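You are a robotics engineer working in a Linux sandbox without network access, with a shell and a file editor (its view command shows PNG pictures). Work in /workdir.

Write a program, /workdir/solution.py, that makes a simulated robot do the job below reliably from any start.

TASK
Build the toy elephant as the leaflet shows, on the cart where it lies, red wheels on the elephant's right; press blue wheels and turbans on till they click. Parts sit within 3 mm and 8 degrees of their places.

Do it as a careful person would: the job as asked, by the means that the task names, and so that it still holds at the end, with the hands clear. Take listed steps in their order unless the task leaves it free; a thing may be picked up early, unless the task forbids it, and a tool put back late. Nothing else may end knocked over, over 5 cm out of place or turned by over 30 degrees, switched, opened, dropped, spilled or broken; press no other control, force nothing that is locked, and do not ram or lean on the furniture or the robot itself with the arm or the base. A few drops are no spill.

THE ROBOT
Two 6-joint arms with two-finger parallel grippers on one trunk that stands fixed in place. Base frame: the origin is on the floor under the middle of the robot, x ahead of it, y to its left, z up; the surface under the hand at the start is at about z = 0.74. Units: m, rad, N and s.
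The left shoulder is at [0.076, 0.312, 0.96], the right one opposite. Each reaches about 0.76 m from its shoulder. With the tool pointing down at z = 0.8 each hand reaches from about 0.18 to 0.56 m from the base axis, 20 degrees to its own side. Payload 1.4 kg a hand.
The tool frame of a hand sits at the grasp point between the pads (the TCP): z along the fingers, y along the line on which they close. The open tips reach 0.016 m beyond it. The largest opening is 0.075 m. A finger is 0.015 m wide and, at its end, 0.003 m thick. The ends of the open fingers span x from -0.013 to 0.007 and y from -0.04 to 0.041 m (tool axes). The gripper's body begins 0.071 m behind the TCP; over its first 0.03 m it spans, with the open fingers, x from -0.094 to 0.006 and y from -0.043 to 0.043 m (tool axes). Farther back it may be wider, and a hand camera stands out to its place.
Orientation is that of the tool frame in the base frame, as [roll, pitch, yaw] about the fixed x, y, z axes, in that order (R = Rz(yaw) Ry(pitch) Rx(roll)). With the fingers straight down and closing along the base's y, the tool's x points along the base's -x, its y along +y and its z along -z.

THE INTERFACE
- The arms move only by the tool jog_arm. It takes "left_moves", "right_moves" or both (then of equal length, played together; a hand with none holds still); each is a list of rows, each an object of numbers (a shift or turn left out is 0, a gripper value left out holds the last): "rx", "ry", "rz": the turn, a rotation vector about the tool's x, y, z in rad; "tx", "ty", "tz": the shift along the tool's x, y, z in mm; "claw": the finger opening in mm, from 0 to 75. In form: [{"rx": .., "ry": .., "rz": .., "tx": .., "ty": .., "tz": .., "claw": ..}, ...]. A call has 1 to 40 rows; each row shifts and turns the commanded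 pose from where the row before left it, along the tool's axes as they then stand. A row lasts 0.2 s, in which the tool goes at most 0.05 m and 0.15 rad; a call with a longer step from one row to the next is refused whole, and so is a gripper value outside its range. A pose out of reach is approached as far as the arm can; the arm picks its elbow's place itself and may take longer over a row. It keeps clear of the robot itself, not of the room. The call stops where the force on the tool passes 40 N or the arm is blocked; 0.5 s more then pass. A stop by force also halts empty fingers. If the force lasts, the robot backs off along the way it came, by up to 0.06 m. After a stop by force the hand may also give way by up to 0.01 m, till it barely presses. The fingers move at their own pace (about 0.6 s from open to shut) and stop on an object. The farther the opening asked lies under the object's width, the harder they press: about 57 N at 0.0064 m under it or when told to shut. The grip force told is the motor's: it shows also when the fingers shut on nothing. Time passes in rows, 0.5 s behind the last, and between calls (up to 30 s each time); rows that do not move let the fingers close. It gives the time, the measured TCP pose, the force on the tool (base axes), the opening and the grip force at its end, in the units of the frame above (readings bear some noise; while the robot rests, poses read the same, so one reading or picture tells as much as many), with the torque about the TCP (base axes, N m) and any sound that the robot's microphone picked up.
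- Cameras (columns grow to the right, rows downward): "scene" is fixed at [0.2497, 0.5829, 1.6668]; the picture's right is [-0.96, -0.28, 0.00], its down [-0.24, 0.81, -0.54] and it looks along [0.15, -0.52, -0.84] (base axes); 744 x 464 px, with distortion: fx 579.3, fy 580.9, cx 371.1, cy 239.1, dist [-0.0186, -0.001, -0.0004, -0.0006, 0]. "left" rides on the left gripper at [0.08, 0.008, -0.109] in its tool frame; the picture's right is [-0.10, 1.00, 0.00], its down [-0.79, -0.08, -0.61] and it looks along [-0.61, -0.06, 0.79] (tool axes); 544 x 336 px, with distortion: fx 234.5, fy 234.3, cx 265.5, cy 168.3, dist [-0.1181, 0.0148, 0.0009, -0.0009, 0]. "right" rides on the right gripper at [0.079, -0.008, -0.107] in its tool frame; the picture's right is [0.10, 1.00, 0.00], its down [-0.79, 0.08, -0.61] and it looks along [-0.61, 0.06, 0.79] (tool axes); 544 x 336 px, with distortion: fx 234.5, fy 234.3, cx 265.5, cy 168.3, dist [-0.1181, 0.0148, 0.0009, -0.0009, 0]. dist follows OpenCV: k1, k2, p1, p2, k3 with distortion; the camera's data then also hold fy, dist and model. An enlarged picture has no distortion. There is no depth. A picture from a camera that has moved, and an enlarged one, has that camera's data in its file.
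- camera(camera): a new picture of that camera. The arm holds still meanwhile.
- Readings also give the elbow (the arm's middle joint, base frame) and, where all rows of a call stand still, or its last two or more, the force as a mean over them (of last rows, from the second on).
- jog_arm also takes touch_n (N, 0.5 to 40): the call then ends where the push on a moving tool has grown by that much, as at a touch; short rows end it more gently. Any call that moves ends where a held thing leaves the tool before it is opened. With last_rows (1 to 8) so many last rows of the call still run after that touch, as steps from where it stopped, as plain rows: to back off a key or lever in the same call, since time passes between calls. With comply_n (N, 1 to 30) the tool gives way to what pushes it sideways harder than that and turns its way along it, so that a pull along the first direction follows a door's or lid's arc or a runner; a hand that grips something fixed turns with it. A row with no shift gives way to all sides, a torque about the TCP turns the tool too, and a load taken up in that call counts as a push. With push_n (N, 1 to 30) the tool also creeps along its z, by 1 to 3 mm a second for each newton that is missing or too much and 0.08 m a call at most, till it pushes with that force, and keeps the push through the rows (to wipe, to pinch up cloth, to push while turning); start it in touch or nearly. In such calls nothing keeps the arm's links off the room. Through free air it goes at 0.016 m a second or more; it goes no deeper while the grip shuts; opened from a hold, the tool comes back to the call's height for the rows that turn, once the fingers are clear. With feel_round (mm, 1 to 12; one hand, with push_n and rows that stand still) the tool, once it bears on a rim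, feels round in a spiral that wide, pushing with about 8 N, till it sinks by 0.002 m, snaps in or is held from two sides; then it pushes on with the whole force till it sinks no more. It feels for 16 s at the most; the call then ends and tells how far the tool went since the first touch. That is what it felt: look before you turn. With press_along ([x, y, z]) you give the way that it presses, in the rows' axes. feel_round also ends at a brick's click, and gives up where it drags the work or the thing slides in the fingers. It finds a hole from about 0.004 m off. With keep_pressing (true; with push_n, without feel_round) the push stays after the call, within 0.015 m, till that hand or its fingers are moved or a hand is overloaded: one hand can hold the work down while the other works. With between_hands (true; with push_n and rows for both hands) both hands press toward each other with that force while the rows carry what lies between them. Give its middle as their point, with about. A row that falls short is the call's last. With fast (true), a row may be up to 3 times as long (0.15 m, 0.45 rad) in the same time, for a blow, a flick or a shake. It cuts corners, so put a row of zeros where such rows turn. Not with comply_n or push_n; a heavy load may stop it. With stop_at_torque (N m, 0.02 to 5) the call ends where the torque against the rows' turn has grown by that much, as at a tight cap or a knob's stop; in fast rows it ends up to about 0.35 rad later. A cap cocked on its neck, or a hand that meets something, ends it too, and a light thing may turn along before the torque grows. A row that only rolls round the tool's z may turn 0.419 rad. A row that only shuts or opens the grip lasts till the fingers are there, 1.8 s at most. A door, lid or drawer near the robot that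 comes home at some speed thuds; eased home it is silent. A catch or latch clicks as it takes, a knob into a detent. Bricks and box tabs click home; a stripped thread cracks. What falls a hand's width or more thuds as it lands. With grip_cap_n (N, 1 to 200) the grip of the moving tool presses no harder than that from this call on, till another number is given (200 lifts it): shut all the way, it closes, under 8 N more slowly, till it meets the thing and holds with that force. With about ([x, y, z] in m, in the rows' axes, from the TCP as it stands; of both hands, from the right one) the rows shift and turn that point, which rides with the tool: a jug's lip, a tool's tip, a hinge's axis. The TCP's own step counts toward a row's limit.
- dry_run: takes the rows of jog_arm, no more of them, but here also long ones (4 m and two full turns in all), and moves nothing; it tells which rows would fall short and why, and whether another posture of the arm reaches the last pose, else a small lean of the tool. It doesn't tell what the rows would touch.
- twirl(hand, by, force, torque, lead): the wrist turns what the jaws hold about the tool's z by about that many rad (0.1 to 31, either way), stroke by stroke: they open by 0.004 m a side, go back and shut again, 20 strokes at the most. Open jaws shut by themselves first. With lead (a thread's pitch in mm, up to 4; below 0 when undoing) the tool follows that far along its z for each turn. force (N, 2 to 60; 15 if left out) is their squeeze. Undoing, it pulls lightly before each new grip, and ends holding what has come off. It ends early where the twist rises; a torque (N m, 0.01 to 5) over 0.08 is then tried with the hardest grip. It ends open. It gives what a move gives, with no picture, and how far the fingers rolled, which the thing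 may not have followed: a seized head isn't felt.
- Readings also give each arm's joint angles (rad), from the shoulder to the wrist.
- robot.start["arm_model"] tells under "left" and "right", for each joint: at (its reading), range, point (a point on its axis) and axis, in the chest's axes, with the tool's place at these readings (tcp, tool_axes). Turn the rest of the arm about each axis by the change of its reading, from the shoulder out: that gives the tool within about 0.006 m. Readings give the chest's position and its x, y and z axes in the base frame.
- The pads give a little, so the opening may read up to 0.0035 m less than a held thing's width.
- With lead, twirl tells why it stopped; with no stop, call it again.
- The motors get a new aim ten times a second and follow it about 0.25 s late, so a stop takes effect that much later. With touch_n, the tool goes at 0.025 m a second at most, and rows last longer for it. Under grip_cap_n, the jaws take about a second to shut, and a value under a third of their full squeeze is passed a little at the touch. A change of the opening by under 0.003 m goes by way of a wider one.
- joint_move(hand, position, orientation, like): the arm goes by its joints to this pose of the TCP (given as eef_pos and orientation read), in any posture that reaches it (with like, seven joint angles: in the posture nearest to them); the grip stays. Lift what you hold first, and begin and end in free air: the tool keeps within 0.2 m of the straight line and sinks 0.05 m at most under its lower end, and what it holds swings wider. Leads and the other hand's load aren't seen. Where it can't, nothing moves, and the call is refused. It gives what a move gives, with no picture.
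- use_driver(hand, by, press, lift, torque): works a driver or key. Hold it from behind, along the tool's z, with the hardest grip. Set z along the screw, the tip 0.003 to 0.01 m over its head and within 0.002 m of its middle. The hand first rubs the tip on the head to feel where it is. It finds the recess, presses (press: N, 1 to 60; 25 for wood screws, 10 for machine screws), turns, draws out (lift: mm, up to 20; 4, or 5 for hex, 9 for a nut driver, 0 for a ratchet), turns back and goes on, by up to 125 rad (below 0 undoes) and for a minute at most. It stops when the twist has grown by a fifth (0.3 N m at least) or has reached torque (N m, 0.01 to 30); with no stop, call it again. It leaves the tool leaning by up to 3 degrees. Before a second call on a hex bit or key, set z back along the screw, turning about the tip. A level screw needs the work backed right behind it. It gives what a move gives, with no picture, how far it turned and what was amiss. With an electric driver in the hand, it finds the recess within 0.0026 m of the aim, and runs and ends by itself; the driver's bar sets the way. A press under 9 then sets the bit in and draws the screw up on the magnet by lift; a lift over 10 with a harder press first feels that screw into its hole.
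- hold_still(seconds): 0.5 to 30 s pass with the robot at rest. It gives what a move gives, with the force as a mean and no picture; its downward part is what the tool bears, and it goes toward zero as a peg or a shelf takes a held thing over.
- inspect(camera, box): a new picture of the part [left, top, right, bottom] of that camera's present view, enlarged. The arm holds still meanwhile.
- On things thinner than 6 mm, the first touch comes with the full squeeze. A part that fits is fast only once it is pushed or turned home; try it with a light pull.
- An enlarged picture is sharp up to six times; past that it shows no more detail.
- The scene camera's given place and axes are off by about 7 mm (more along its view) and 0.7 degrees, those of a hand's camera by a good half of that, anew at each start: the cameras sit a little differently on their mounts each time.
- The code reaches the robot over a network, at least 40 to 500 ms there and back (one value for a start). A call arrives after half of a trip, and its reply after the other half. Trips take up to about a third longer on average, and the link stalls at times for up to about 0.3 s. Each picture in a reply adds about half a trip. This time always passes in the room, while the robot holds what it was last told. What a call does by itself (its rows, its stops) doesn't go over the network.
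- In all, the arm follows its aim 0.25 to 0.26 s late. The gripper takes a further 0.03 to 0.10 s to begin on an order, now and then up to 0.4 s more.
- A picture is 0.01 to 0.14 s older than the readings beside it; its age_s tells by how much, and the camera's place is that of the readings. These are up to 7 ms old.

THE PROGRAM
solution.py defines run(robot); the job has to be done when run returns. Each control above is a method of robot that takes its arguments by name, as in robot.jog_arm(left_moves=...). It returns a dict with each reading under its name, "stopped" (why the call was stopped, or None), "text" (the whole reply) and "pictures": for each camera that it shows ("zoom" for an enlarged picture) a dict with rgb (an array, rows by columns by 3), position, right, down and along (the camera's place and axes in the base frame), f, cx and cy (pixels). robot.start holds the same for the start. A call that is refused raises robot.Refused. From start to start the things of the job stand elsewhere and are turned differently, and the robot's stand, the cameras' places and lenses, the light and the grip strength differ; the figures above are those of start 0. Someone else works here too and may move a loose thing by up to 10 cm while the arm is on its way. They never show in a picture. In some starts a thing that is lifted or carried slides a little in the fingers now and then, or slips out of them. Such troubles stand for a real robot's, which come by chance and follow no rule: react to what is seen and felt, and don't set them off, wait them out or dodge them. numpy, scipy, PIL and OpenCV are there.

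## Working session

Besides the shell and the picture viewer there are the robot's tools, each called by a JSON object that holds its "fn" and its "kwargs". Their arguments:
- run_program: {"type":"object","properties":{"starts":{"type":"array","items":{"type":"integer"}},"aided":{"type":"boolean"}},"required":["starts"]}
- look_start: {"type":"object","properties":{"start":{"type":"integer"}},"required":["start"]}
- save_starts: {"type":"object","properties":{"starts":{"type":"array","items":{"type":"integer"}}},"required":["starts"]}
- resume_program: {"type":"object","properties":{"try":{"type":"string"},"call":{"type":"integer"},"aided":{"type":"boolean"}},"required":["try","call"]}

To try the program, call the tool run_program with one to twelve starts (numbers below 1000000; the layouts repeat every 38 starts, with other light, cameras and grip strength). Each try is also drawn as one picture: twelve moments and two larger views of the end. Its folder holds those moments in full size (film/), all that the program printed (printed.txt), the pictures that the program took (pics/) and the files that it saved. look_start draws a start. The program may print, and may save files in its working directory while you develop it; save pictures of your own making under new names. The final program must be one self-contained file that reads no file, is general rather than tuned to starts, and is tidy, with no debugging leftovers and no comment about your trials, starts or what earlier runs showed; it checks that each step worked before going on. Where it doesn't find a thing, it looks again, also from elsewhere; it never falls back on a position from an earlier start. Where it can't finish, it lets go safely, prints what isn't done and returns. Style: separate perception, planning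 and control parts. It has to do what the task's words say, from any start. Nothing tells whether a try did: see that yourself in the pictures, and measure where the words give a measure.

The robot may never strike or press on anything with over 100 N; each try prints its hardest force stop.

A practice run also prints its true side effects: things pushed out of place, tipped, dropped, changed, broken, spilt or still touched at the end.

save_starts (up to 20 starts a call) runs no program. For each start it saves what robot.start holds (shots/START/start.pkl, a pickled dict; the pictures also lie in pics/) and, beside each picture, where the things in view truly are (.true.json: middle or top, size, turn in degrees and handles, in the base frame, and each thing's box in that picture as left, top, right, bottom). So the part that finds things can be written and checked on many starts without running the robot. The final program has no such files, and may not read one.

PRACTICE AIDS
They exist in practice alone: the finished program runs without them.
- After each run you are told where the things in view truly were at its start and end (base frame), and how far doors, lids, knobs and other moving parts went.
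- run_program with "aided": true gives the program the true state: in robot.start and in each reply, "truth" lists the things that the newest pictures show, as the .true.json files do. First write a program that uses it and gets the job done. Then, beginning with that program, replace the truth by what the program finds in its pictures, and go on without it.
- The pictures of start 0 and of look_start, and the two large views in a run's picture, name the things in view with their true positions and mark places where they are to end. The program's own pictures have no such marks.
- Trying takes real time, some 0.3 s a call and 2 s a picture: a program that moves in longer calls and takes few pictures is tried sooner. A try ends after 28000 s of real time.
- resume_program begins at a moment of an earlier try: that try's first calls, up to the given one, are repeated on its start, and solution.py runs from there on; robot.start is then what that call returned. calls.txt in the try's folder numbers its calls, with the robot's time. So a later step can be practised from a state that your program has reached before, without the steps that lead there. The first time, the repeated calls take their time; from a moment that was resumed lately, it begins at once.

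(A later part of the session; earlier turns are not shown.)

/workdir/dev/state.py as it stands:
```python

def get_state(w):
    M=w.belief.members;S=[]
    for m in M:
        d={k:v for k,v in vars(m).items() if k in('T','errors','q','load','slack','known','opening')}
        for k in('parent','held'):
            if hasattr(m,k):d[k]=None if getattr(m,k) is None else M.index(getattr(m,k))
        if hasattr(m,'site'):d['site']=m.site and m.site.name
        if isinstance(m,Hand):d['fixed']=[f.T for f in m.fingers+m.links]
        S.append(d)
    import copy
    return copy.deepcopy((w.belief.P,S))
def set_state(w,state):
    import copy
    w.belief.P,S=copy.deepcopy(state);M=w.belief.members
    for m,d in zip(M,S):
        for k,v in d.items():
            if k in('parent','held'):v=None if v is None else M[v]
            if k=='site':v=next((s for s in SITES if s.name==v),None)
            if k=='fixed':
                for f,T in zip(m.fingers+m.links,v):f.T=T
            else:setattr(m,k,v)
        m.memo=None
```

```bash
cd /workdir && cat src/g_*.py
```

```text
# ======================================================================
# Planning: clearance, grips, regrasps, viewpoints and paths
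# ======================================================================

JOINT_MARGIN = 0.05
REGRASP_COST, CLEARING_COST = 3.0, 5.0
PAD_POINTS = ((0, 7, 0), (0, 10.5, 0.25), (0, 13, 0.75), (-6, 7, 0.3))


def body_points(body):
    return np.vstack([apply(T, hull.samples) for shape, T in body for hull in shape])


def body_gaps(body, points, reach):
    """Each point's distance from a body of hulls, or `reach` if it is farther."""
    gaps = np.full(len(points), float(reach))
    hulls = [(hull, T) for shape, T in body for hull in shape]
    centres = np.array([T[:3, :3] @ hull.centre + T[:3, 3] for hull, T in hulls])
    limits = (np.array([hull.radius for hull, _ in hulls]) + reach) ** 2 - dot(centres, centres)
    for (hull, T), near in zip(hulls, dot(points, points) - 2 * centres @ points.T < limits[:, None]):
        i = np.flatnonzero(near)
        if len(i):
            gaps[i] = np.minimum(gaps[i], hull.distance((points[i] - T[:3, 3]) @ T[:3, :3]) - hull.padding)
    return gaps


class Clutter:
    """What a hand has to keep clear of. Loose parts count apart, since they could be moved away.

    `helping` is the stance that the other hand will have meanwhile, if any.
    """

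    def __init__(self, world, without=(), helping=None):
        things = [thing for thing in world.things() if thing not in without]
        clouds = [apply(thing.pose, thing.points) for thing in things]
        self.things, self.points = things, np.vstack(clouds)
        self.owners = np.repeat(np.arange(len(things)), [len(cloud) for cloud in clouds])
        self.loose = np.array([world.lies_loose(thing) for thing in things])[self.owners]
        self.to_bench = inv(world.bench.pose)
        self.busy = helping and helping.hand
        self.rival = helping and body_points(helping.hand.body(helping.tool, helping.opening))
        cells, self.cell_of = np.unique(np.round(self.points / 20) @ [1, 1e3, 1e6], return_index=True, return_inverse=True)[1:]
        self.cells = 20 * np.round(self.points[cells] / 20)

    def room(self, body, reach):
        """The body's distance from the table, the leaflet, the neighbours' things and the robot itself."""
        points = body_points(body)
        local = apply(self.to_bench, points)
        zones = [zone.distance(local).min() for zone in (LEAFLET, *NEIGHBOURS)]
        if self.busy:
            zones.append(body_gaps(body, self.rival, reach + 25).min() - 25)
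        paddings = np.concatenate([np.full(len(hull.samples), hull.padding) for shape, _ in body for hull in shape])
        outer = np.concatenate([np.full(len(hull.samples), shape is not LINKS[0]) for shape, _ in body for hull in shape])
        both = np.vstack([points[outer], apply(body.misread, points[outer])])
        zones += [zone.distance(both[both[:, 0] < 220]).min(initial=reach) for zone in TRUNK]
        return min(reach, (local[:, 2] - paddings).min(), *zones)

    def near(self, body, reach):
        """Indices and distances of the points that may lie within reach of the body."""
        i = np.flatnonzero((body_gaps(body, self.cells, reach + 18) < reach + 18)[self.cell_of])
        return i, body_gaps(body, self.points[i], reach)

    def gap(self, body, reach):
        return self.near(body, reach)[1].min(initial=self.room(body, reach))

    def judge(self, body):
        """The cost of the body's nearness to things, and the loose parts that are in its way."""
        i, gaps = self.near(body, 6)
        blocking = np.unique(self.owners[i[self.loose[i] & (gaps < 2.5)]])
        least = gaps[~np.isin(self.owners[i], blocking)].min(initial=self.room(body, 6))
        return np.inf if least < 0.8 else 2 * (1 - least / 6) ** 2, {self.things[k] for k in blocking}


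class Grip:
    """The tool's pose in a part's frame, with the width that the fingers close on."""

    def __init__(self, T, width, cost=0.0):
        self.T, self.width, self.cost = T, width, cost


@cache
def grips(kind):
    """All ways to hold a kind of part, short of those that follow from its symmetry."""
    found = []
    for point, closing, width, cost in kind.pinches:
        on_axis = kind.round and not np.any(point[:2])
        angles = np.arange(0, 360, 5 if kind is WHEEL else 10) * DEG
        for flip, angle, (x, z, weakness) in product((1,) if on_axis else (1, -1), angles, PAD_POINTS):
            T = pose(point, pointing(flip * closing) @ rz(angle) @ rx(np.pi / 2)) @ pose((-x, 0, -z))
            body = [(shape, T @ pose(side * (width / 2 + 1) * Y)) for side, shape in FINGERS.items()]
            if body_gaps([*body, (PALM, T)], kind.points, 2).min() > 0.5:
                found.append(Grip(T, width, cost + weakness))
    return found


def strain(hand, tools):
    """The cost of holding the tool at each of these poses: near a joint's limit, or leaning."""
    margin = hand.margin(tools)
    lean = np.arccos(np.clip(-tools[..., 2, 2], -1, 1))
    cost = 1.5 * np.clip(1 - margin / 0.3, 0, 1) ** 2 + 0.8 * lean ** 2 + tools[..., 2, 1] ** 2
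    return np.where(margin < JOINT_MARGIN, np.inf, cost)


class Stance:
    """A hand at a part's place. `lead_in` leads from there to where the hand waits with the part, and
    `lead_out` to where it waits without it; the fingers are `opening` apart on the way.
    The hand is `askew` if its fingers have to turn the part as they close."""

    def __init__(self, cost, hand=None, grip=None, tool=None, opening=0, lead_in=None, lead_out=None, blockers=()):
        self.cost, self.hand, self.grip, self.tool, self.opening = cost, hand, grip, tool, opening
        self.lead_in, self.lead_out, self.blockers, self.askew = lead_in, lead_out, blockers, False

    def tools(self):
        return [self.tool, shifted(self.tool, self.lead_in), shifted(self.tool, self.lead_out)]


class Place:
    """A pose at which a part may be taken or left; a site of the toy if `site` is given."""

    def __init__(self, kind, T, clutter, site=None):
        self.kind, self.clutter, self.site, self.stances = kind, clutter, site, {}
        self.T = T if site is None else T @ pose(-site.short * site.way)
        self.lead_in = 25 * Z if site is None else (site.short - site.depth - 12) * T[:3, :3] @ site.way
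        self.variants, self.extras = self.T @ kind.symmetries, np.zeros(len(kind.symmetries))

    def let_yield(self):
        """Also allows the poses into which closing fingers would turn a flat part that lies here."""
        if not self.kind.round:
            racked = self.kind is EARS and self.T[2, 2] > 0.9
            axis, pivot, step = (self.T[:3, 0], 40 * Z, 6) if racked else (Z, self.kind.centre, 11)
            counts = np.arange(-3, 4)
            self.extras = np.repeat(1.5 * np.abs(counts), len(self.variants))
            self.variants = np.vstack([turn(n * step * DEG * axis, apply(self.T, pivot)) @ self.variants for n in counts])
        return self

    def options(self, hand, held):
        """For each of these grips' poses and each variant of the part's pose: the tool's pose and its least cost."""
        tools = self.variants @ held[:, None]
        costs = np.full(tools.shape[:2], np.inf)
        heights = self.clutter.to_bench[2] @ tools
        above = (heights[..., :3] @ HAND_EXTREMES.T).min(-1) + heights[..., 3] > 0.8
        if hand is not self.clutter.busy:
            costs[above] = np.maximum(strain(hand, tools[above]), strain(hand, shifted(tools[above], self.lead_in)))
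        return tools, costs + self.extras

    def stance(self, hand, grip):
        if (hand, grip) in self.stances:
            return self.stances[hand, grip]
        (tools,), (costs,) = self.options(hand, grip.T[None])
        best, fruitless = Stance(np.inf), 0
        for i in np.argsort(costs):
            if costs[i] + 0.15 * (1 + fruitless) >= best.cost:
                break
            stance = self.examine(hand, grip, tools[i], costs[i], best.cost)
            stance.askew = self.extras[i] > 0
            best, fruitless = (stance, 0) if stance.cost < best.cost else (best, fruitless + 1)
        self.stances[hand, grip] = best
        return best

    def examine(self, hand, grip, tool, least, most=np.inf):
        """The best stance with the tool at this pose, if it can cost less than `most`."""
        best = Stance(np.inf)
        if self.clutter.judge(hand.body(tool, grip.width + 5))[0] + least >= most:
            return best
        for spare, narrowness in ((18, 0), (32, 0.1), (10, 0.2), (5, 0.4)):
            opening, cost = min(grip.width + spare, 75), least + narrowness * (1 if self.site else 3)
            if cost >= min(most, best.cost):
                break
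            nearness, blockers = self.clutter.judge(hand.body(tool, opening))
            if cost + nearness + CLEARING_COST * len(blockers) >= min(most, best.cost):
                continue
            upward = unit(Z - tool[:3, 1] * tool[2, 1] - 0.01 * tool[:3, 2])
            for way in (upward, -tool[:3, 2]):
                lead_out = self.way_out(hand, tool, opening, way)
                if lead_out is None:
                    continue
                passed = [self.clutter.judge(hand.body(shifted(tool, share * lead), opening))
                          for lead in (self.lead_in, lead_out) for share in (0.4, 1)]
                crowd = blockers.union(*(others for _, others in passed))
                total = cost + max(nearness, *(c for c, _ in passed)) + CLEARING_COST * len(crowd)
                if total < best.cost:
                    best = Stance(total, hand, grip, tool, opening, self.lead_in, lead_out, crowd)
                if total < cost + nearness + 0.3:
                    break
        return best

    def intruders(self):
        """The loose parts that lie in the way of the part itself as it goes in."""
        poses = [shifted(self.T, share * self.lead_in) for share in evenly(-0.2, 1, 15 / norm(self.lead_in))]
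        poses += [shifted(poses[-1], height * Z) for height in (20, 40)]
        return set().union(*(self.clutter.judge(Body([(self.kind.hulls, T)]))[1] for T in poses))

    def way_out(self, hand, tool, opening, way):
        """The shift along this way that takes the open hand clear of the part, or None."""
        own = apply(self.T, self.kind.points)
        length = np.clip(((own - apply(tool, 16 * Z)) @ way).max() + 14, 25, 60)
        for _ in range(3):
            if hand.margin(shifted(tool, length * way)) > 0.02:
                clear = all(body_gaps(hand.body(shifted(tool, d * way), opening)[:3], own, 2).min() > 1
                            for d in evenly(0, length, 12))
                return length * way if clear else None
            length -= 4
        return None


class Transfer:
    """The next carry of a part: how to take it, and how and where to leave it."""

    def __init__(self, part, cost, take, leave, place):
        self.part, self.cost, self.take, self.leave, self.place = part, cost, take, leave, place
        self.blockers = [*take.blockers, *leave.blockers]


class Passage:
    """A hand's way through free air to a goal. It keeps `room` from everything, and less only near its ends."""

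    def __init__(self, hand, opening, clutter, goal, room):
        self.hand, self.opening, self.clutter, self.room = hand, opening, clutter, room
        self.sweep, self.ends = hand.kinematics.sweep, [hand.joints(hand.pose), hand.joints(goal)]
        self.end_rooms = [self.clearance(q) - 1 for q in self.ends]

    def clearance(self, q):
        return self.clutter.gap(self.hand.body(self.hand.tool_at(q), self.opening, laden=True), 35)

    def needed(self, q):
        return min(self.room, *(room + self.room * max(self.sweep(q, end) - 20, 0) / 80
                                for end, room in zip(self.ends, self.end_rooms)))

    def passable(self, a, b):
        share, length = 0.0, self.sweep(a, b) + 1e-6
        while share < 1:
            q = a + share * (b - a)
            room = self.clearance(q)
            if room < self.needed(q):
                return False
            share += max(0.8 * room, 5) / length
        return True

    def corners(self, retreat):
        """The joint angles to pass between the ends, or None if there is no way, not even by the pose `retreat`."""
        hand = self.hand
        if self.passable(*self.ends):
            return []
        detours = [shifted(hand.tool_at(q), shift) for q in np.linspace(*self.ends, 3)
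                   for shift in product((0, -90, 50), (0, 90, -90), (25, 60, 110, 170, 240))]
        nodes = hand.kinematics.limited(hand.joints(np.array([retreat, *detours])), JOINT_MARGIN)
        nodes = self.ends + [q for q in nodes if self.clearance(q) >= self.needed(q)]
        lengths, checked = np.array([[self.sweep(a, b) + 10 if i < j else 0 for j, b in enumerate(nodes)]
                                     for i, a in enumerate(nodes)]), set()
        while True:
            onward, route = dijkstra(lengths, directed=False, indices=1, return_predecessors=True)[1], [0]
            if onward[0] < 0:
                return None
            while route[-1] != 1:
                route.append(onward[route[-1]])
            for i, j in zip(route, route[1:]):
                if (i, j) not in checked and not self.passable(nodes[i], nodes[j]):
                    lengths[i, j] = lengths[j, i] = 0
                    break
                checked.add((i, j))
            else:
                return [nodes[i] for i in route[1:-1]]


class Planner:
    def __init__(self, world):
        self.world = world

    def free_room(self, clutter, height):
        """A map of the spare area in cells of 4 mm: the distance from all things and from the lanes to the axles."""
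        x, y = np.meshgrid(*(np.arange(low, high + 1, 4) for low, high in SPARE_AREA.T))
        free = np.pad(np.ones(np.subtract(x.shape, 2), np.uint8), 1)
        cells = np.round((apply(clutter.to_bench, clutter.points)[:, :2] - SPARE_AREA[0]) / 4).astype(int)
        free[tuple(np.clip(cells[:, ::-1], 0, np.subtract(x.shape, 1)).T)] = 0
        if not all(self.world.part_at(site) for site in SITES if site.kind is WHEEL):
            free[(np.abs(x) < 135) & (np.abs(y - 20) < 120 + height)] = 0
        return 4 * cv2.distanceTransform(free, cv2.DIST_L2, 5)

    def spare_places(self, part, clutter, rests, least=0):
        """Free places on the table, `least` or more from the part: near it, near either arm, and where both reach."""
        bench, kind, places = self.world.bench.pose, part.kind, []
        grid = np.array(list(product(*(np.arange(low, high, 14) for low, high in SPARE_AREA.T), [0])), float)
        spots = apply(bench, grid)
        away = [np.abs(np.linalg.norm(spots[:, :2] - hand.kinematics.base[:2], axis=1) - 340)
                for hand in self.world.hands.values()]
        near = np.linalg.norm((spots - part.centre)[:, :2], axis=1)
        aims = np.array([*away, np.max(away, 0), np.max(away, 0) + 0.5 * near, np.min(away, 0) + near])
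        aims += 3 * np.clip(270 - spots[:, 0], 0, None)
        for rest, period in rests:
            points = apply(rest, kind.points)
            height, footprint = points[:, 2].max(), 8 * np.unique(np.round(points[:, :2] / 8), axis=0)
            free = self.free_room(clutter, height)
            for yaw in np.arange(0, period - 0.01, 30 * DEG):
                room = lookup(free, (grid[:, None, :2] + footprint @ rz(yaw)[:2, :2].T - SPARE_AREA[0]) / 4).min(1)
                cramped = np.where((room > 14) & (near >= least), np.clip(35 + 0.4 * height - room, 0, None), np.inf)
                chosen = np.unique(np.argmin(aims + 5 * cramped, 1))
                places += [Place(kind, pose(spots[i], rz(yaw)) @ rest, clutter) for i in chosen if np.isfinite(cramped[i])]
        return places

    def next_carry(self, site, backing, shun=()):
        """The next carry toward filling a site: of a part that belongs there, or of one that lies in the way."""
        world = self.world
        spare = [part for part in world.parts if part.kind is site.kind and part.known and part.site is None]
        blockers = [*Place(site.kind, world.goal(site), Clutter(world, spare), site).intruders(),
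                    *(backing.blockers if backing else ())]
        options = [] if blockers else [self.transfer(part, site, shun, backing if site.clicks else None) for part in spare]
        for _ in range(4):
            options += [self.clearing(part) for part in blockers]
            best = min(filter(None, options), key=lambda transfer: transfer.cost, default=None)
            if best is None or not best.blockers:
                return best
            options, blockers = [], best.blockers
        return None

    def amend(self, transfer):
        """The stance at a carry's end for the part as it sits in the hand, or None."""
        part, planned, place = transfer.part, transfer.leave, transfer.place
        hand, grip = planned.hand, Grip(inv(part.T), planned.grip.width)
        tool = part.kind.nearest(place.T, planned.tool @ part.T) @ grip.T
        if norm(gap(tool, planned.tool) * [1, 1, 1, 30, 30, 30]) < 2.5:
            return Stance(planned.cost, hand, grip, tool, planned.opening, planned.lead_in, planned.lead_out)
        stance = place.stance(hand, grip)
        return stance if stance.hand and not stance.blockers else None

    def refuge(self, hand, width):
        """A carry that sets the part in a hand down somewhere free, or None."""
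        world, part = self.world, hand.held
        clutter, grip = Clutter(world, [part]), Grip(inv(part.T), width)
        places = self.racks(part, clutter) + self.spare_places(part, clutter, part.kind.rests)
        rated = [(place.options(hand, grip.T[None])[1].min() + (place.T[2, :3] @ part.kind.rests[0][0][2, :3] < 0.9), place)
                 for place in places]
        for cost, place in sorted(rated, key=lambda item: item[0])[:40]:
            stance = place.stance(hand, grip)
            if stance.cost < cost + 2.5:
                return Transfer(part, stance.cost, stance, stance, place)
        return None

    def racks(self, part, clutter):
        return [Place(part.kind, self.world.bench.pose @ T, clutter) for T in self.world.free_racks(part.kind)]

    def transfer(self, part, site, shun=(), helping=None):
        """The first carry of the cheapest way to bring a part to a site, or None."""
        world, kind, clutter = self.world, part.kind, Clutter(self.world, [part])
        ends = [Place(kind, part.pose, clutter).let_yield(), Place(kind, world.goal(site), Clutter(world, [part], helping), site)]
        racks, best = self.racks(part, clutter), self.cheapest(part, ends, shun)
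        for rests, bearable in ((kind.rests[:1], 1.5 + REGRASP_COST), (kind.rests, 30)):
            if best is None or best.cost - CLEARING_COST * len(best.blockers) > bearable:
                best = self.cheapest(part, ends + racks + self.spare_places(part, clutter, rests), shun) or best
        return best

    def clearing(self, part):
        """A carry that takes a part out of the way, or None."""
        clutter = Clutter(self.world, [part])
        spares = self.spare_places(part, clutter, [part.kind.rest_like(part.pose)], 60)
        here = Place(part.kind, part.pose, clutter).let_yield()
        return self.cheapest(part, [here, *spares], (), len(spares)) if spares else None

    def cheapest(self, part, places, shun, goals=1):
        """A lazy shortest path of carries from the first place to one of the next `goals` places."""
        hands, ways = list(self.world.hands.values()), grips(part.kind)
        holds = list(product(hands, ways))
        held = np.array([grip.T for grip in ways])
        costs = np.array([np.concatenate([place.options(hand, held)[1].min(1) for hand in hands]) for place in places])
        tolls = np.array([REGRASP_COST + grip.cost + sum(
            hand is stance.hand and norm(gap(grip.T, stance.grip.T) * [1, 1, 1, 30, 30, 30]) < 12 for stance in shun)
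            for hand, grip in holds])
        best, slack = None, 0.2
        for _ in range(400):
            chain, total = self.shortest(costs, tolls, goals)
            if chain is None or (best and best.cost + REGRASP_COST < total + slack):
                break
            stances = [places[place].stance(*holds[hold]) for place, hold in chain]
            for stance, link in zip(stances, chain):
                total, costs[link] = total + stance.cost - costs[link], stance.cost
            if total - REGRASP_COST < (best.cost if best else np.inf):
                best = Transfer(part, total - REGRASP_COST, stances[0], stances[1], places[chain[1][0]])
            slack += 0.02 if best else 0
        return best

    @staticmethod
    def shortest(costs, tolls, goals):
        """The (place, hold) pairs along the cheapest chain of up to four carries, and its cost."""
        reached, chains = np.r_[0, np.full(len(costs) - 1, np.inf)], {0: []}
        fresh = np.array([0])
        for _ in range(4):
            taking = reached[fresh, None] + costs[fresh]
            leaving = taking.min(0) + tolls + costs
            sources, holds, totals = fresh[taking.argmin(0)], leaving.argmin(1), leaving.min(1)
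            fresh = np.flatnonzero(totals < reached)
            chains.update({i: chains[sources[holds[i]]] + [(sources[holds[i]], holds[i]), (i, holds[i])] for i in fresh})
            reached = np.minimum(reached, totals)
            if not len(fresh) or reached[1:1 + goals].min() < reached[fresh].min() + REGRASP_COST:
                break
        goal = 1 + int(reached[1:1 + goals].argmin())
        return chains.get(goal), reached[goal]

    def backing(self, site):
        """A stance with the left hand's shut fingertips on the middle of the red wheel of an axle that is home."""
        hand, T, best = self.world.hands["left"], self.world.goal(site), Stance(np.inf)
        clutter = Clutter(self.world, [self.world.part_at(site)])
        fingers = np.vstack([hull.corners for shape in FINGERS.values() for hull in shape[:1]])
        touches = []
        for slant, roll in product(np.array([32, 40, 48]) * DEG, np.arange(0, 360, 15) * DEG):
            R = ry(np.pi / 2 - slant) @ rz(roll)
            corners = fingers @ R.T
            if fingers[corners[:, 2].argmax(), 2] > 13:
                touches.append(pose(-6.5 * Z - corners[corners[:, 2] > corners[:, 2].max() - 0.3].mean(0), R))
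        tools = ((T @ AXLE.symmetries) @ np.array(touches)[:, None]).reshape(-1, 4, 4)
        costs = strain(hand, tools) + 3 * np.abs(tools[:, :3, 0] @ T[:3, 2])
        lead = -(site.short + 12) * T[:3, 2]
        for i in np.argsort(costs)[:150]:
            if costs[i] < best.cost:
                verdicts = [clutter.judge(hand.body(shifted(tools[i], shift), 0)) for shift in (0 * lead, lead)]
                blockers = verdicts[0][1] | verdicts[1][1]
                cost = costs[i] + verdicts[0][0] + verdicts[1][0] + CLEARING_COST * len(blockers)
                if cost < best.cost:
                    best = Stance(cost, hand, Grip(inv(T) @ tools[i], 0), tools[i], 0, lead, lead, blockers)
        return best if best.hand else None

    def viewpoint(self, hand, point, elevation, distance, across=None, beside=None, skip=0, bulk=18):
        """A tool pose from which the hand's camera sees a point, if possible at right angles to `across`.

        It keeps clear of the other hand's stance `beside`, and passes over the `skip` best directions.
        What lies within `bulk` of the point doesn't count as hiding it.
        """
        world, mount = self.world, inv(hand.camera.T)
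        tools, costs = [], []
        for azimuth, raised, farther, roll, nod in product(np.arange(0, 360, 20) * DEG, (0, 15, -15), (0, 60),
                                                           np.arange(0, 360, 45) * DEG, (0, 22, -22)):
            out = rz(azimuth) @ ry(-(elevation + raised) * DEG) @ X
            tools.append(pose(point + (distance + farther) * out, tool_axes(-out, Z + 0.01 * X) @ rz(roll) @ rx(nod * DEG)))
            costs.append(abs(raised) / 30 + farther / 150 + abs(nod) / 100 + (0 if across is None else 3 * (out @ across) ** 2))
        tools = np.array(tools) @ mount
        costs = np.array(costs) + 0.3 * strain(hand, tools)
        clutter, other = Clutter(world, [hand.held]), world.other(hand)
        rival = np.vstack([body_points(other.body(T, other.opening, laden=True))
                           for T in (other.pose, *(beside.tools() if beside else ()))])
        screens = [(frame.shape, frame.pose) for frame in (*world.things(), world.leaflet, other, *other.fingers, *other.links)]
        passed = []
        for i in np.argsort(costs)[:np.isfinite(costs).sum()][:300]:
            eye, body = tools[i] @ hand.camera.T, hand.body(tools[i], hand.opening)
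            sight = point - eye[:3, 3]
            if any(unit(sight) @ earlier > 0.85 for earlier in passed):
                continue
            if clutter.gap(body, 25) < 25 or body_gaps(body, rival, 60).min() < 60:
                continue
            if Stage(None, eye, screens).depths(unit(sight)[None])[0] > norm(sight) - bulk:
                if len(passed) == skip:
                    return tools[i]
                passed.append(unit(sight))
        return None

    def path(self, hand, goal, opening):
        """Joint angles that lead from where a hand is, clear of everything, to a tool pose; or None."""
        other = self.world.other(hand)
        clutter = Clutter(self.world, [hand.held], Stance(0, other, None, other.pose, other.opening))
        for room in (20, 9):
            corners = Passage(hand, opening, clutter, goal, room).corners(self.rest_pose(hand))
            if corners is not None:
                return [*corners, hand.exact_joints(goal)]
        return None

    def nears_other(self, hand, tools, opening, least):
        other = self.world.other(hand)
        rival = body_points(other.body(other.pose, other.opening, laden=True))
        return any(body_gaps(hand.body(T, opening, laden=True), rival, least).min() < least for T in tools)

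    @staticmethod
    def rest_pose(hand):
        """High and out to the side, clear of the work and of the other arm."""
        outward = rz(SIDE[hand.name] * 55 * DEG) @ X
        return pose(hand.kinematics.base + 270 * outward + 60 * Z, tool_axes(0.3 * outward - Z, -outward))
```

```bash
cd /workdir && cat src/i_*.py src/j_*.py
```

```text
# ======================================================================
# Control: getting about, and looking
# ======================================================================

class Mover:
    """Takes a hand along planned paths, and the other one out of its way."""

    def __init__(self, world, planner, drive):
        self.world, self.planner, self.drive = world, planner, drive

    def go(self, hand, T, opening=None):
        opening = hand.opening if opening is None else opening
        for width in (opening, hand.opening):
            path = self.planner.path(hand, T, width)
            if path:
                self.open(hand, width)
                self.drive.run(hand, path)
                self.open(hand, opening)
                return True
        return False

    def open(self, hand, opening):
        if abs(opening - hand.opening) > 1:
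            self.drive.grip(hand, opening)

    def park(self, hand):
        rest = self.planner.rest_pose(hand)
        return norm(gap(rest, hand.pose)[:3]) < 20 or self.go(hand, rest)

    def make_room(self, hand, tools):
        if self.planner.nears_other(hand, tools, 75, 50):
            self.park(self.world.other(hand))

    def travel(self, hand, T, opening=None):
        if not self.go(hand, T, opening) and not (self.park(self.world.other(hand)) and self.go(hand, T, opening)):
            raise Setback("no clear path")


class Lookout:
    """Chooses and takes the pictures."""

    def __init__(self, world, planner, mover):
        self.world, self.planner, self.mover = world, planner, mover

    def close_ups(self, part, point=None, radius=None):
        """Enlarged pictures of a part from the cameras that see it, the best view first."""
        world = self.world
        point, radius = part.centre if point is None else point, radius or part.kind.radius + 18
        cameras = [world.scene, *(hand.camera for hand in world.hands.values())]
        shares = {camera: world.in_sight(camera, part) for camera in cameras}
        cameras.sort(key=lambda camera: -shares[camera] / np.sqrt(norm(camera.pose[:3, 3] - point)))
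        return [picture for camera in cameras if shares[camera] > 0.2 and (picture := camera.zoom(point, radius))]

    def view(self, hand, point, elevation, distance, **wishes):
        """Takes a hand to where its camera sees a point; did it get there?"""
        T = self.planner.viewpoint(hand, point, elevation, distance, **wishes)
        return T is not None and self.mover.go(hand, T)

    def survey(self):
        """Finds the cart, the errors of the cameras and arms, and the parts."""
        world = self.world
        found = world.find_bench(world.scene.first)
        for hand in world.hands.values():
            self.mover.drive.run(hand, [hand.joints(self.planner.rest_pose(hand))])
        if not found and not world.find_bench(world.scene.shoot()):
            raise Setback("the cart isn't to be seen")
        world.observe([world.scene.shoot(), world.scene.zoom(world.cart.centre, 110)])
        self.spot(world.scene.shoot(), usual=True)
        for hand in world.hands.values():
            for aside, distance in ((60, 400), (180, 330)):
                if self.view(hand, world.cart.centre + SIDE[hand.name] * aside * Y, 65, distance):
                    picture = hand.camera.shoot()
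                    world.observe([picture])
                    self.spot(picture, usual=True)
            world.find_fingers(hand)
            self.mover.park(hand)
        self.search()

    def spot(self, picture, usual):
        """Looks in one picture for all the missing parts; are they all found now?"""
        absent = set()
        for part in self.world.parts:
            if not part.known and part.kind not in absent:
                if not self.world.find(part, picture, part.kind.rests[:1 if usual else None]):
                    absent.add(part.kind)
        return not absent

    def check(self, part, strays):
        """Is a part about where it is believed to be? Where that is in doubt, it is looked at from elsewhere."""
        world = self.world
        if world.follow(part, self.close_ups(part), strays, wary=True):
            return True
        hands = sorted(world.hands.values(), key=lambda hand: norm(hand.kinematics.base - part.centre))
        for skip, hand in product(range(2), hands):
            self.mover.park(world.other(hand))
            if self.view(hand, part.centre, 45, 200 + part.kind.radius, skip=skip, bulk=part.kind.radius):
                if world.follow(part, self.close_ups(part) + [hand.camera.shoot()], strays):
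                    return True
        return False

    def recall(self, part):
        """Looks for a missing part in its rack."""
        for T in self.world.free_racks(part.kind):
            part.put(T, ON_TABLE, self.world.bench)
            part.known = True
            part.known = self.world.follow(part, self.close_ups(part), (SLIGHTLY,))
            if part.known:
                return

    def search(self):
        """Looks for the missing parts from one place after another."""
        world = self.world
        if all(part.known for part in world.parts):
            return
        for hand in world.hands.values():
            self.mover.park(hand)
        for part in world.parts:
            if not part.known:
                self.recall(part)
        if self.spot(world.scene.shoot(), usual=False):
            return
        for hand in world.hands.values():
            for x, y in product((-110, 130), (60, 260)):
                if self.view(hand, apply(world.bench.pose, (x, SIDE[hand.name] * y, 20)), 70, 330):
                    picture = hand.camera.shoot()
                    world.observe([picture])
                    if self.spot(picture, usual=False):
                        return
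            self.mover.park(hand)

    def refresh(self):
        """Makes sure that the loose parts still lie where they did, and finds those that don't."""
        world = self.world
        fit = world.fit([world.scene.shoot()])
        for part in filter(world.lies_loose, world.things()):
            if fit.best_support(part) < SEEN and world.in_sight(world.scene, part) > 0.7:
                part.known = world.follow(part, self.close_ups(part), (ON_TABLE, 25 * ON_TABLE))
        self.search()


# ======================================================================
# Control: taking, fitting and pressing one part
# ======================================================================

IN_GRIP = variances((0.6, 0.25, 0.6), (0.8, 1.5, 0.8))
SLIPPED = variances((4, 0.3, 4), (1, 10, 1))
DISPLACED = variances(3, 5)
SQUEEZE = 7


class Fitter:
    """`engaged` holds the stance of each hand that is close to the work, and `taken` that of the last grip."""

    def __init__(self, world, planner, drive, mover, lookout):
        self.world, self.planner, self.drive, self.mover, self.lookout = world, planner, drive, mover, lookout
        self.engaged, self.taken = {}, None

    def take(self, part, stance):
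        """Grips a part and lifts it."""
        world, drive, hand, planned = self.world, self.drive, stance.hand, part.pose

        def tool():
            return part.kind.nearest(part.pose, planned) @ inv(planned) @ stance.tool

        self.mover.make_room(hand, [stance.tool, shifted(stance.tool, stance.lead_out)])
        self.mover.travel(hand, shifted(stance.tool, stance.lead_out), stance.opening)
        self.engaged[hand] = stance
        for wide in ([hand.camera.shoot()], []):
            part.known = world.follow(part, self.lookout.close_ups(part) + wide, (0.2 * ON_TABLE, 25 * ON_TABLE))
            if not part.known or norm(gap(tool(), stance.tool) * [1, 1, 1, 40, 40, 40]) > 4:
                raise Setback(f"the {part.kind.name} isn't where it was")
            if wide:
                drive.settle(hand, shifted(tool(), stance.lead_out), 1.2, loose=unit(stance.lead_out))
                drive.settle(hand, shifted(tool(), 0.55 * stance.lead_out), 1.2, loose=unit(stance.lead_out))
            drive.settle(hand, tool(), 0.9)
        drive.grip(hand, stance.grip.width - SQUEEZE, 6 if stance.askew else 200)
        self.taken = stance
        if not self.holds(hand, 8 if stance.askew else 2):
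            raise Setback(f"the fingers don't close on the {part.kind.name} as they should")
        part.hand_to(hand, IN_GRIP)
        part.T = inv(stance.grip.T) if stance.askew else self.centred(part, stance.grip)
        hand.held = part
        drive.slide(hand, hand.pose, shifted(hand.pose, stance.lead_in), 3)
        drive.arms[hand].learn(0.3)
        if stance.askew:
            drive.grip(hand, stance.grip.width - SQUEEZE)
        del self.engaged[hand]
        self.check_held(hand)

    @staticmethod
    def centred(part, grip):
        """A part's pose in the hand once the fingers have pushed it to their middle."""
        due = part.kind.nearest(inv(grip.T), part.T)
        return shifted(part.T, (apply(due, part.kind.centre) - apply(part.T, part.kind.centre)) * Y)

    def holds(self, hand, excess=2):
        return -4.5 < hand.opening - self.taken.grip.width < excess

    def check_held(self, hand, point=None, radius=None):
        part = hand.held
        if not self.holds(hand):
            raise Setback(f"the {part.kind.name} has slipped")
        if not self.world.follow(part, self.lookout.close_ups(part, point, radius), (0.1 * IN_GRIP, SLIPPED)):
            raise Setback(f"the {part.kind.name} isn't seen in the hand")

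    def bring(self, transfer):
        """Carries the held part to its place's lead-in; the stance there, for the grip as it really is."""
        hand = transfer.take.hand
        stance = self.planner.amend(transfer)
        if stance is None:
            raise Setback(f"the {transfer.part.kind.name} sits badly in the hand")
        self.mover.make_room(hand, stance.tools())
        self.mover.travel(hand, shifted(stance.tool, stance.lead_in))
        self.engaged[hand] = stance
        self.check_held(hand)
        return stance

    def let_go(self, stance, base, covariance):
        hand = stance.hand
        self.drive.relax(hand)
        hand.held.hand_to(base, covariance)
        hand.held = None
        self.drive.grip(hand, stance.opening)

    def withdraw(self, hand):
        """Draws a hand straight back from the work."""
        stance = self.engaged.pop(hand)
        lead = stance.lead_in if hand.held else stance.lead_out
        left = np.clip(1 - gap(hand.pose, stance.tool)[:3] @ lead / (lead @ lead), 0, 1.2)
        self.drive.slide(hand, hand.pose, shifted(hand.pose, left * lead), 4)
        self.drive.arms[hand].learn(0.3)

    def free_hands(self):
        """Draws both hands back from the work, and sets down what they still hold."""
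        with suppress(Setback):
            self.drive.relax(*self.world.hands.values())
        for hand in self.world.hands.values():
            if hand.held and not self.holds(hand, np.inf):
                self.world.lose(hand.held)
                hand.held = None
        for hand, stance in list(self.engaged.items()):
            if not hand.held:
                self.mover.open(hand, max(stance.opening, hand.opening + 5))
            self.withdraw(hand)
        for hand in self.world.hands.values():
            if hand.held:
                self.put_back(hand)

    def put_back(self, hand):
        """Sets the held part down somewhere free, or where it was taken if it isn't known how it sits."""
        part, stance = hand.held, self.taken
        seen = self.world.follow(part, self.lookout.close_ups(part), (IN_GRIP, SLIPPED, 6 * SLIPPED))
        transfer = self.planner.refuge(hand, stance.grip.width) if seen and self.holds(hand) else None
        if transfer:
            self.set_down(self.bring(transfer), transfer.place)
            return
        self.mover.travel(hand, shifted(stance.tool, stance.lead_in))
        self.engaged[hand] = stance
        for height in np.arange(20, -1, -5):
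            self.drive.slide(hand, hand.pose, shifted(stance.tool, height * Z), 2)
            if gap(hand.pose, stance.tool)[2] > height + 3:
                break
        self.let_go(stance, self.world.bench, ON_TABLE)
        part.known = False
        self.withdraw(hand)

    def set_down(self, stance, place):
        """Sets the held part on the table, or in its rack."""
        world, drive, hand, part = self.world, self.drive, stance.hand, stance.hand.held
        T = part.kind.nearest(place.T, stance.tool @ part.T)
        tool = T @ inv(part.T)
        drive.settle(hand, shifted(tool, 14 * Z), 1.0, loose=Z)
        drive.slide(hand, shifted(tool, 14 * Z), shifted(tool, -1.5 * Z), 2)
        self.let_go(stance, world.bench, ON_TABLE)
        part.put(inv(world.bench.pose) @ T, ON_TABLE, world.bench)
        self.withdraw(hand)
        part.known = world.follow(part, self.lookout.close_ups(part), (ON_TABLE, 25 * ON_TABLE))

    def insert(self, stance, site, backing=None):
        """Fits the held part to its site and lets go of it."""
        hand, part = stance.hand, stance.hand.held
        insertion = Insertion(self.world, self.drive, stance, site)
        if insertion.way[2] < -0.9:
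            mouth = insertion.mouth()
            self.lookout.view(self.world.other(hand), mouth, 33, 220, beside=stance,
                              across=unit((stance.tool @ hand.camera.T)[:3, 3] - mouth))
        for attempt in range(5):
            self.line_up(insertion)
            if insertion.feed(attempt):
                break
            insertion.back_off()
        else:
            raise Setback(f"the {site.name} doesn't go in")
        if site.clicks:
            insertion.press(backing)
        elif not site.short:
            insertion.lean(3)
        self.let_go(stance, self.world.part_at(site.base), variances(*site.play))
        part.site = site
        self.withdraw(hand)

    def line_up(self, insertion):
        """Brings the part just in front of its site, by what the cameras show."""
        site, hand = insertion.site, insertion.hand
        insertion.settle(site.depth + 9, 1.5)
        for _ in range(4):
            insertion.settle(site.depth + 4, 0.8)
            before = insertion.miss()
            self.world.part_at(site.base).loosen(SLIGHTLY)
            self.check_held(hand, (insertion.mouth() + hand.held.centre) / 2, site.kind.radius + 25)
            if norm(insertion.miss() - before) < 1:
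                break
        insertion.settle(site.depth + 2.5, 0.5)

    def back(self, stance, axle):
        """Pushes an axle home with the shut fingertips, and leaves them on its wheel."""
        world, drive, hand, way = self.world, self.drive, stance.hand, -unit(stance.lead_in)
        self.mover.make_room(hand, stance.tools())
        self.mover.travel(hand, shifted(stance.tool, stance.lead_in), 0)
        self.engaged[hand] = stance
        world.follow(axle, self.lookout.close_ups(axle) + [hand.camera.shoot()], (SLIGHTLY, DISPLACED))
        home = world.goal(axle.site)
        tool = shifted(stance.tool, gap(home, stance.tool @ inv(stance.grip.T))[:3])
        start = shifted(tool, (gap(axle.pose, home)[:3] @ way - 5) * way)
        drive.settle(hand, start, 0.8, loose=way)
        drive.slide(hand, start, shifted(tool, 0.5 * way), 2)
        drive.arms[hand].learn(0.3, way)
        drive.push({hand: (tool, 1.5 * way)})
        axle.put(AXLE.nearest(axle.site.T, axle.T), variances(*axle.site.play), world.cart)


class Insertion:
    """The last stretch of a held part's way into its site. Distances count back from where it is home."""

    def __init__(self, world, drive, stance, site):
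        self.world, self.drive, self.stance, self.site = world, drive, stance, site
        self.hand, self.part, self.arm = stance.hand, stance.hand.held, drive.arms[stance.hand]
        self.way, self.clicks = world.goal(site)[:3, :3] @ site.way, drive.clicks

    def mouth(self):
        return apply(self.world.goal(self.site), self.site.lead - self.site.depth * self.site.way)

    def tool(self, distance):
        goal = self.site.kind.nearest(self.world.goal(self.site), self.stance.tool @ self.part.T)
        return goal @ pose(-distance * self.site.way) @ inv(self.part.T)

    def miss(self):
        return apply(self.part.pose, self.site.lead) - apply(self.world.goal(self.site), self.site.lead)

    def distance(self):
        return -self.miss() @ self.way

    def settle(self, distance, tolerance):
        self.drive.settle(self.hand, self.tool(distance), tolerance, apply(self.part.T, self.site.lead), self.way)

    def feed(self, attempt):
        """Feeds the part in, and stirs it where it sticks; has it got as far as it goes without force?"""
        site, aimed = self.site, self.site.depth + 2.5
        enough = site.short + (3.5 if site.clicks or site.short else 1.5)
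        while self.distance() > enough:
            ahead = max(aimed - (5.5 if aimed > site.depth - 5 else 12), site.short - 0.5)
            self.drive.slide(self.hand, self.tool(aimed), self.tool(ahead), 2)
            aimed, reached = ahead, self.distance()
            if reached > max(enough, aimed + 2):
                self.stir(attempt)
                aimed = self.distance()
                if aimed > max(enough, reached - 1):
                    return False
            elif aimed > site.short + 3:
                self.arm.learn(0.3, self.way)
        return True

    def stir(self, attempt):
        """Leans lightly on the part while leading it round a small spiral."""
        tool, axes = self.tool(self.distance() - 1), pointing(self.way)
        angles = np.arange(1, 25) * np.pi / 4
        radii = (2.5 + 0.7 * attempt) * np.sin(angles / 6)
        targets = [self.hand.exact_joints(shifted(tool, r * axes @ rz(a) @ X)) for a, r in zip(angles, radii)]
        force = (1.5 + 0.5 * attempt) * self.way
        self.drive.play({self.hand: self.arm.rows(targets[:1], force) + self.arm.rows(targets[1:], force)})

    def back_off(self):
        self.drive.slide(self.hand, self.tool(self.distance()), self.tool(self.site.depth + 9), 3)
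        self.arm.learn(0.3)

    def lean(self, force, backing=None):
        pushes = {self.hand: (self.tool(self.distance()), force * self.way)}
        if backing:
            pushes[backing.hand] = (backing.tool, -(force + 1) * self.way)
        self.drive.push(pushes)

    def press(self, backing):
        """Presses harder and harder, against the other hand if that backs the work, till it clicks."""
        if backing:
            backing.tool = backing.hand.pose
        for force in np.arange(4, 17 if backing else 26, 3):
            self.lean(force, backing)
            if self.drive.clicks > self.clicks:
                break
        self.drive.relax(self.hand, *([backing.hand] if backing else []))
        if self.drive.clicks == self.clicks:
            raise Setback(f"the {self.site.name} doesn't click")
```

```bash
cd /workdir && cat src/k_*.py; cat dev/build.py dev/ed.py dev/tr.sh; ls dev runs
```

```text
# ======================================================================
# The job
# ======================================================================

MOST_SETBACKS, MOST_CARRIES = 8, 14


class Builder:
    """Takes the leaflet's steps in order, and makes sure of each before the next."""

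    def __init__(self, robot):
        self.world = World(robot)
        self.planner, self.drive = Planner(self.world), Drive(robot, self.world)
        self.mover = Mover(self.world, self.planner, self.drive)
        self.lookout = Lookout(self.world, self.planner, self.mover)
        self.fitter = Fitter(self.world, self.planner, self.drive, self.mover, self.lookout)
        self.setbacks, self.carries = Counter(), Counter()
        self.shunned = {site: [] for site in SITES}

    def is_done(self, site):
        part = self.world.part_at(site)
        if part is None:
            return False
        goal = part.kind.nearest(self.world.goal(site), part.pose)
        return norm(part.centre - apply(goal, part.kind.centre)) < 2.3 and norm(gap(part.pose, goal)[3:]) < 6 * DEG

    def undone(self):
        return [site for site in SITES if not self.is_done(site)]

    def build(self):
        """Works till a review finds every part in its place."""
        surveyed = shaken = False
        while True:
            site = next(iter(self.undone()), None)
            try:
                if not surveyed:
                    self.lookout.survey()
                    surveyed = True
                if site and not shaken:
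                    self.advance(site)
                    continue
                self.stand_back()
                self.review()
                shaken = False
                if not self.undone():
                    return
            except Setback as setback:
                print(f"Setback at the {site.name if site else 'review'}: {setback}")
                self.setbacks[site] += 1
                if self.setbacks[site] > MOST_SETBACKS:
                    raise
                if site and not shaken and self.fitter.taken:
                    self.shunned[site].append(self.fitter.taken)
                shaken = True

    def stand_back(self):
        self.fitter.free_hands()
        for hand in self.world.hands.values():
            self.mover.park(hand)

    def review(self):
        """Looks whether the fitted parts still sit where they did."""
        for site in SITES:
            if part := self.world.part_at(site):
                self.inspect(part)

    def inspect(self, part):
        if not self.lookout.check(part, (SLIGHTLY, DISPLACED)):
            self.world.lose(part)

    def advance(self, site):
        """Makes the next carry or push that a site calls for."""
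        world, fitter, part = self.world, self.fitter, self.world.part_at(site)
        self.carries[site] += 1
        fitter.taken = None
        if self.carries[site] > MOST_CARRIES:
            raise Setback("it takes too many carries")
        if part and site.kind is not AXLE:
            world.unfit(part)
        self.lookout.refresh()
        backing = self.planner.backing(site.base or site) if site.kind in (AXLE, WHEEL) else None
        if site.kind in (AXLE, WHEEL) and backing is None:
            raise Setback("the axle is out of reach")
        if not world.part_at(site):
            self.carry(site, backing)
        if part := world.part_at(site):
            if site.kind is AXLE:
                fitter.back(backing, part)
            if backing:
                fitter.withdraw(backing.hand)
            self.inspect(part)
            if not self.is_done(site):
                raise Setback("it doesn't sit in its place")

    def carry(self, site, backing):
        transfer, fitter = self.planner.next_carry(site, backing, self.shunned[site]), self.fitter
        if transfer is None:
            raise Setback("no way to do it was found")
        fitter.take(transfer.part, transfer.take)
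        stance = fitter.bring(transfer)
        if transfer.place.site is None:
            fitter.set_down(stance, transfer.place)
        elif site.kind is WHEEL:
            fitter.back(backing, self.world.part_at(site.base))
            fitter.insert(stance, site, backing)
        else:
            fitter.insert(stance, site)


def run(robot):
    builder = Builder(robot)
    try:
        builder.build()
        print("The elephant is built.")
    except Setback as setback:
        for _ in range(3):
            with suppress(Setback):
                builder.stand_back()
                break
        print(f"Stopped, since {setback}. Not done: {', '.join(site.name for site in builder.undone())}.")
import glob,os,sys
W='/workdir/'
def source(upto='z'):
    return ''.join(open(f).read() for f in sorted(glob.glob(W+'src/[a-z]_*.py')) if os.path.basename(f)[0]<=upto)
if __name__=='__main__':
    s=source()
    if 'final' not in sys.argv:
        s+='\n'+open(W+'dev/log.py').read()+open(W+'dev/state.py').read()+open(W+'dev/hooks.py').read()
        for f in sys.argv[1:]:s+='\n'+(open(f).read() if os.path.exists(f) else f)+'\n'
    open(W+'solution.py','w').write(s);compile(s,'solution.py','exec')
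def sub(f,a,b,n=1):
    import glob
    f=glob.glob('/workdir/src/'+f+'_*.py')[0] if len(f)==1 else f
    s=open(f).read();assert s.count(a)>=1,('missing',f,a);assert n==0 or s.count(a)==n,('count',s.count(a),a);open(f,'w').write(s.replace(a,b))
def between(f,a,b,new):
    import glob
    f=glob.glob('/workdir/src/'+f+'_*.py')[0] if len(f)==1 else f
    s=open(f).read();i=s.index(a);j=s.index(b,i+1) if b else len(s);open(f,'w').write(s[:i]+new+s[j:])
#!/bin/bash
# tr.sh RUN from to [width]
awk -v a=$2 -v b=$3 '/^\[/{n=substr($1,2)+0; if(n>=a&&n<=b)print}' /workdir/runs/$1/trace.txt | sed -E "s/ +/ /g; s/\[ /[/g" | cut -c1-${4:-200}
dev:
ba.py
ba0.py
build.py
c_shapes.tpl
calls.py
ed.py
fake.py
hooks.py
leaf.py
load.py
log.py
mont.py
moves.py
off.py
pix.py
plot.py
rect.py
sh.py
shape.json
shp.py
simple_arm.py
snap.py
state.py
t1.py
t10.py
t11.py
t12.py
t13.py
t14.py
t15.py
t16.py
t17.py
t18.py
t19.py
t2.py
t20.py
t21.py
t22.py
t23.py
t24.py
t25.py
t3.py
t4.py
t5.py
t6.py
t7.py
t8.py
t9.py
tr.sh
trk.py

runs:
019_start0
019_start1
019_start3
020_start1
021_start8
021_start9
022_start0
022_start10
022_start17
022_start2
022_start4
022_start5
022_start8
022_start9
```

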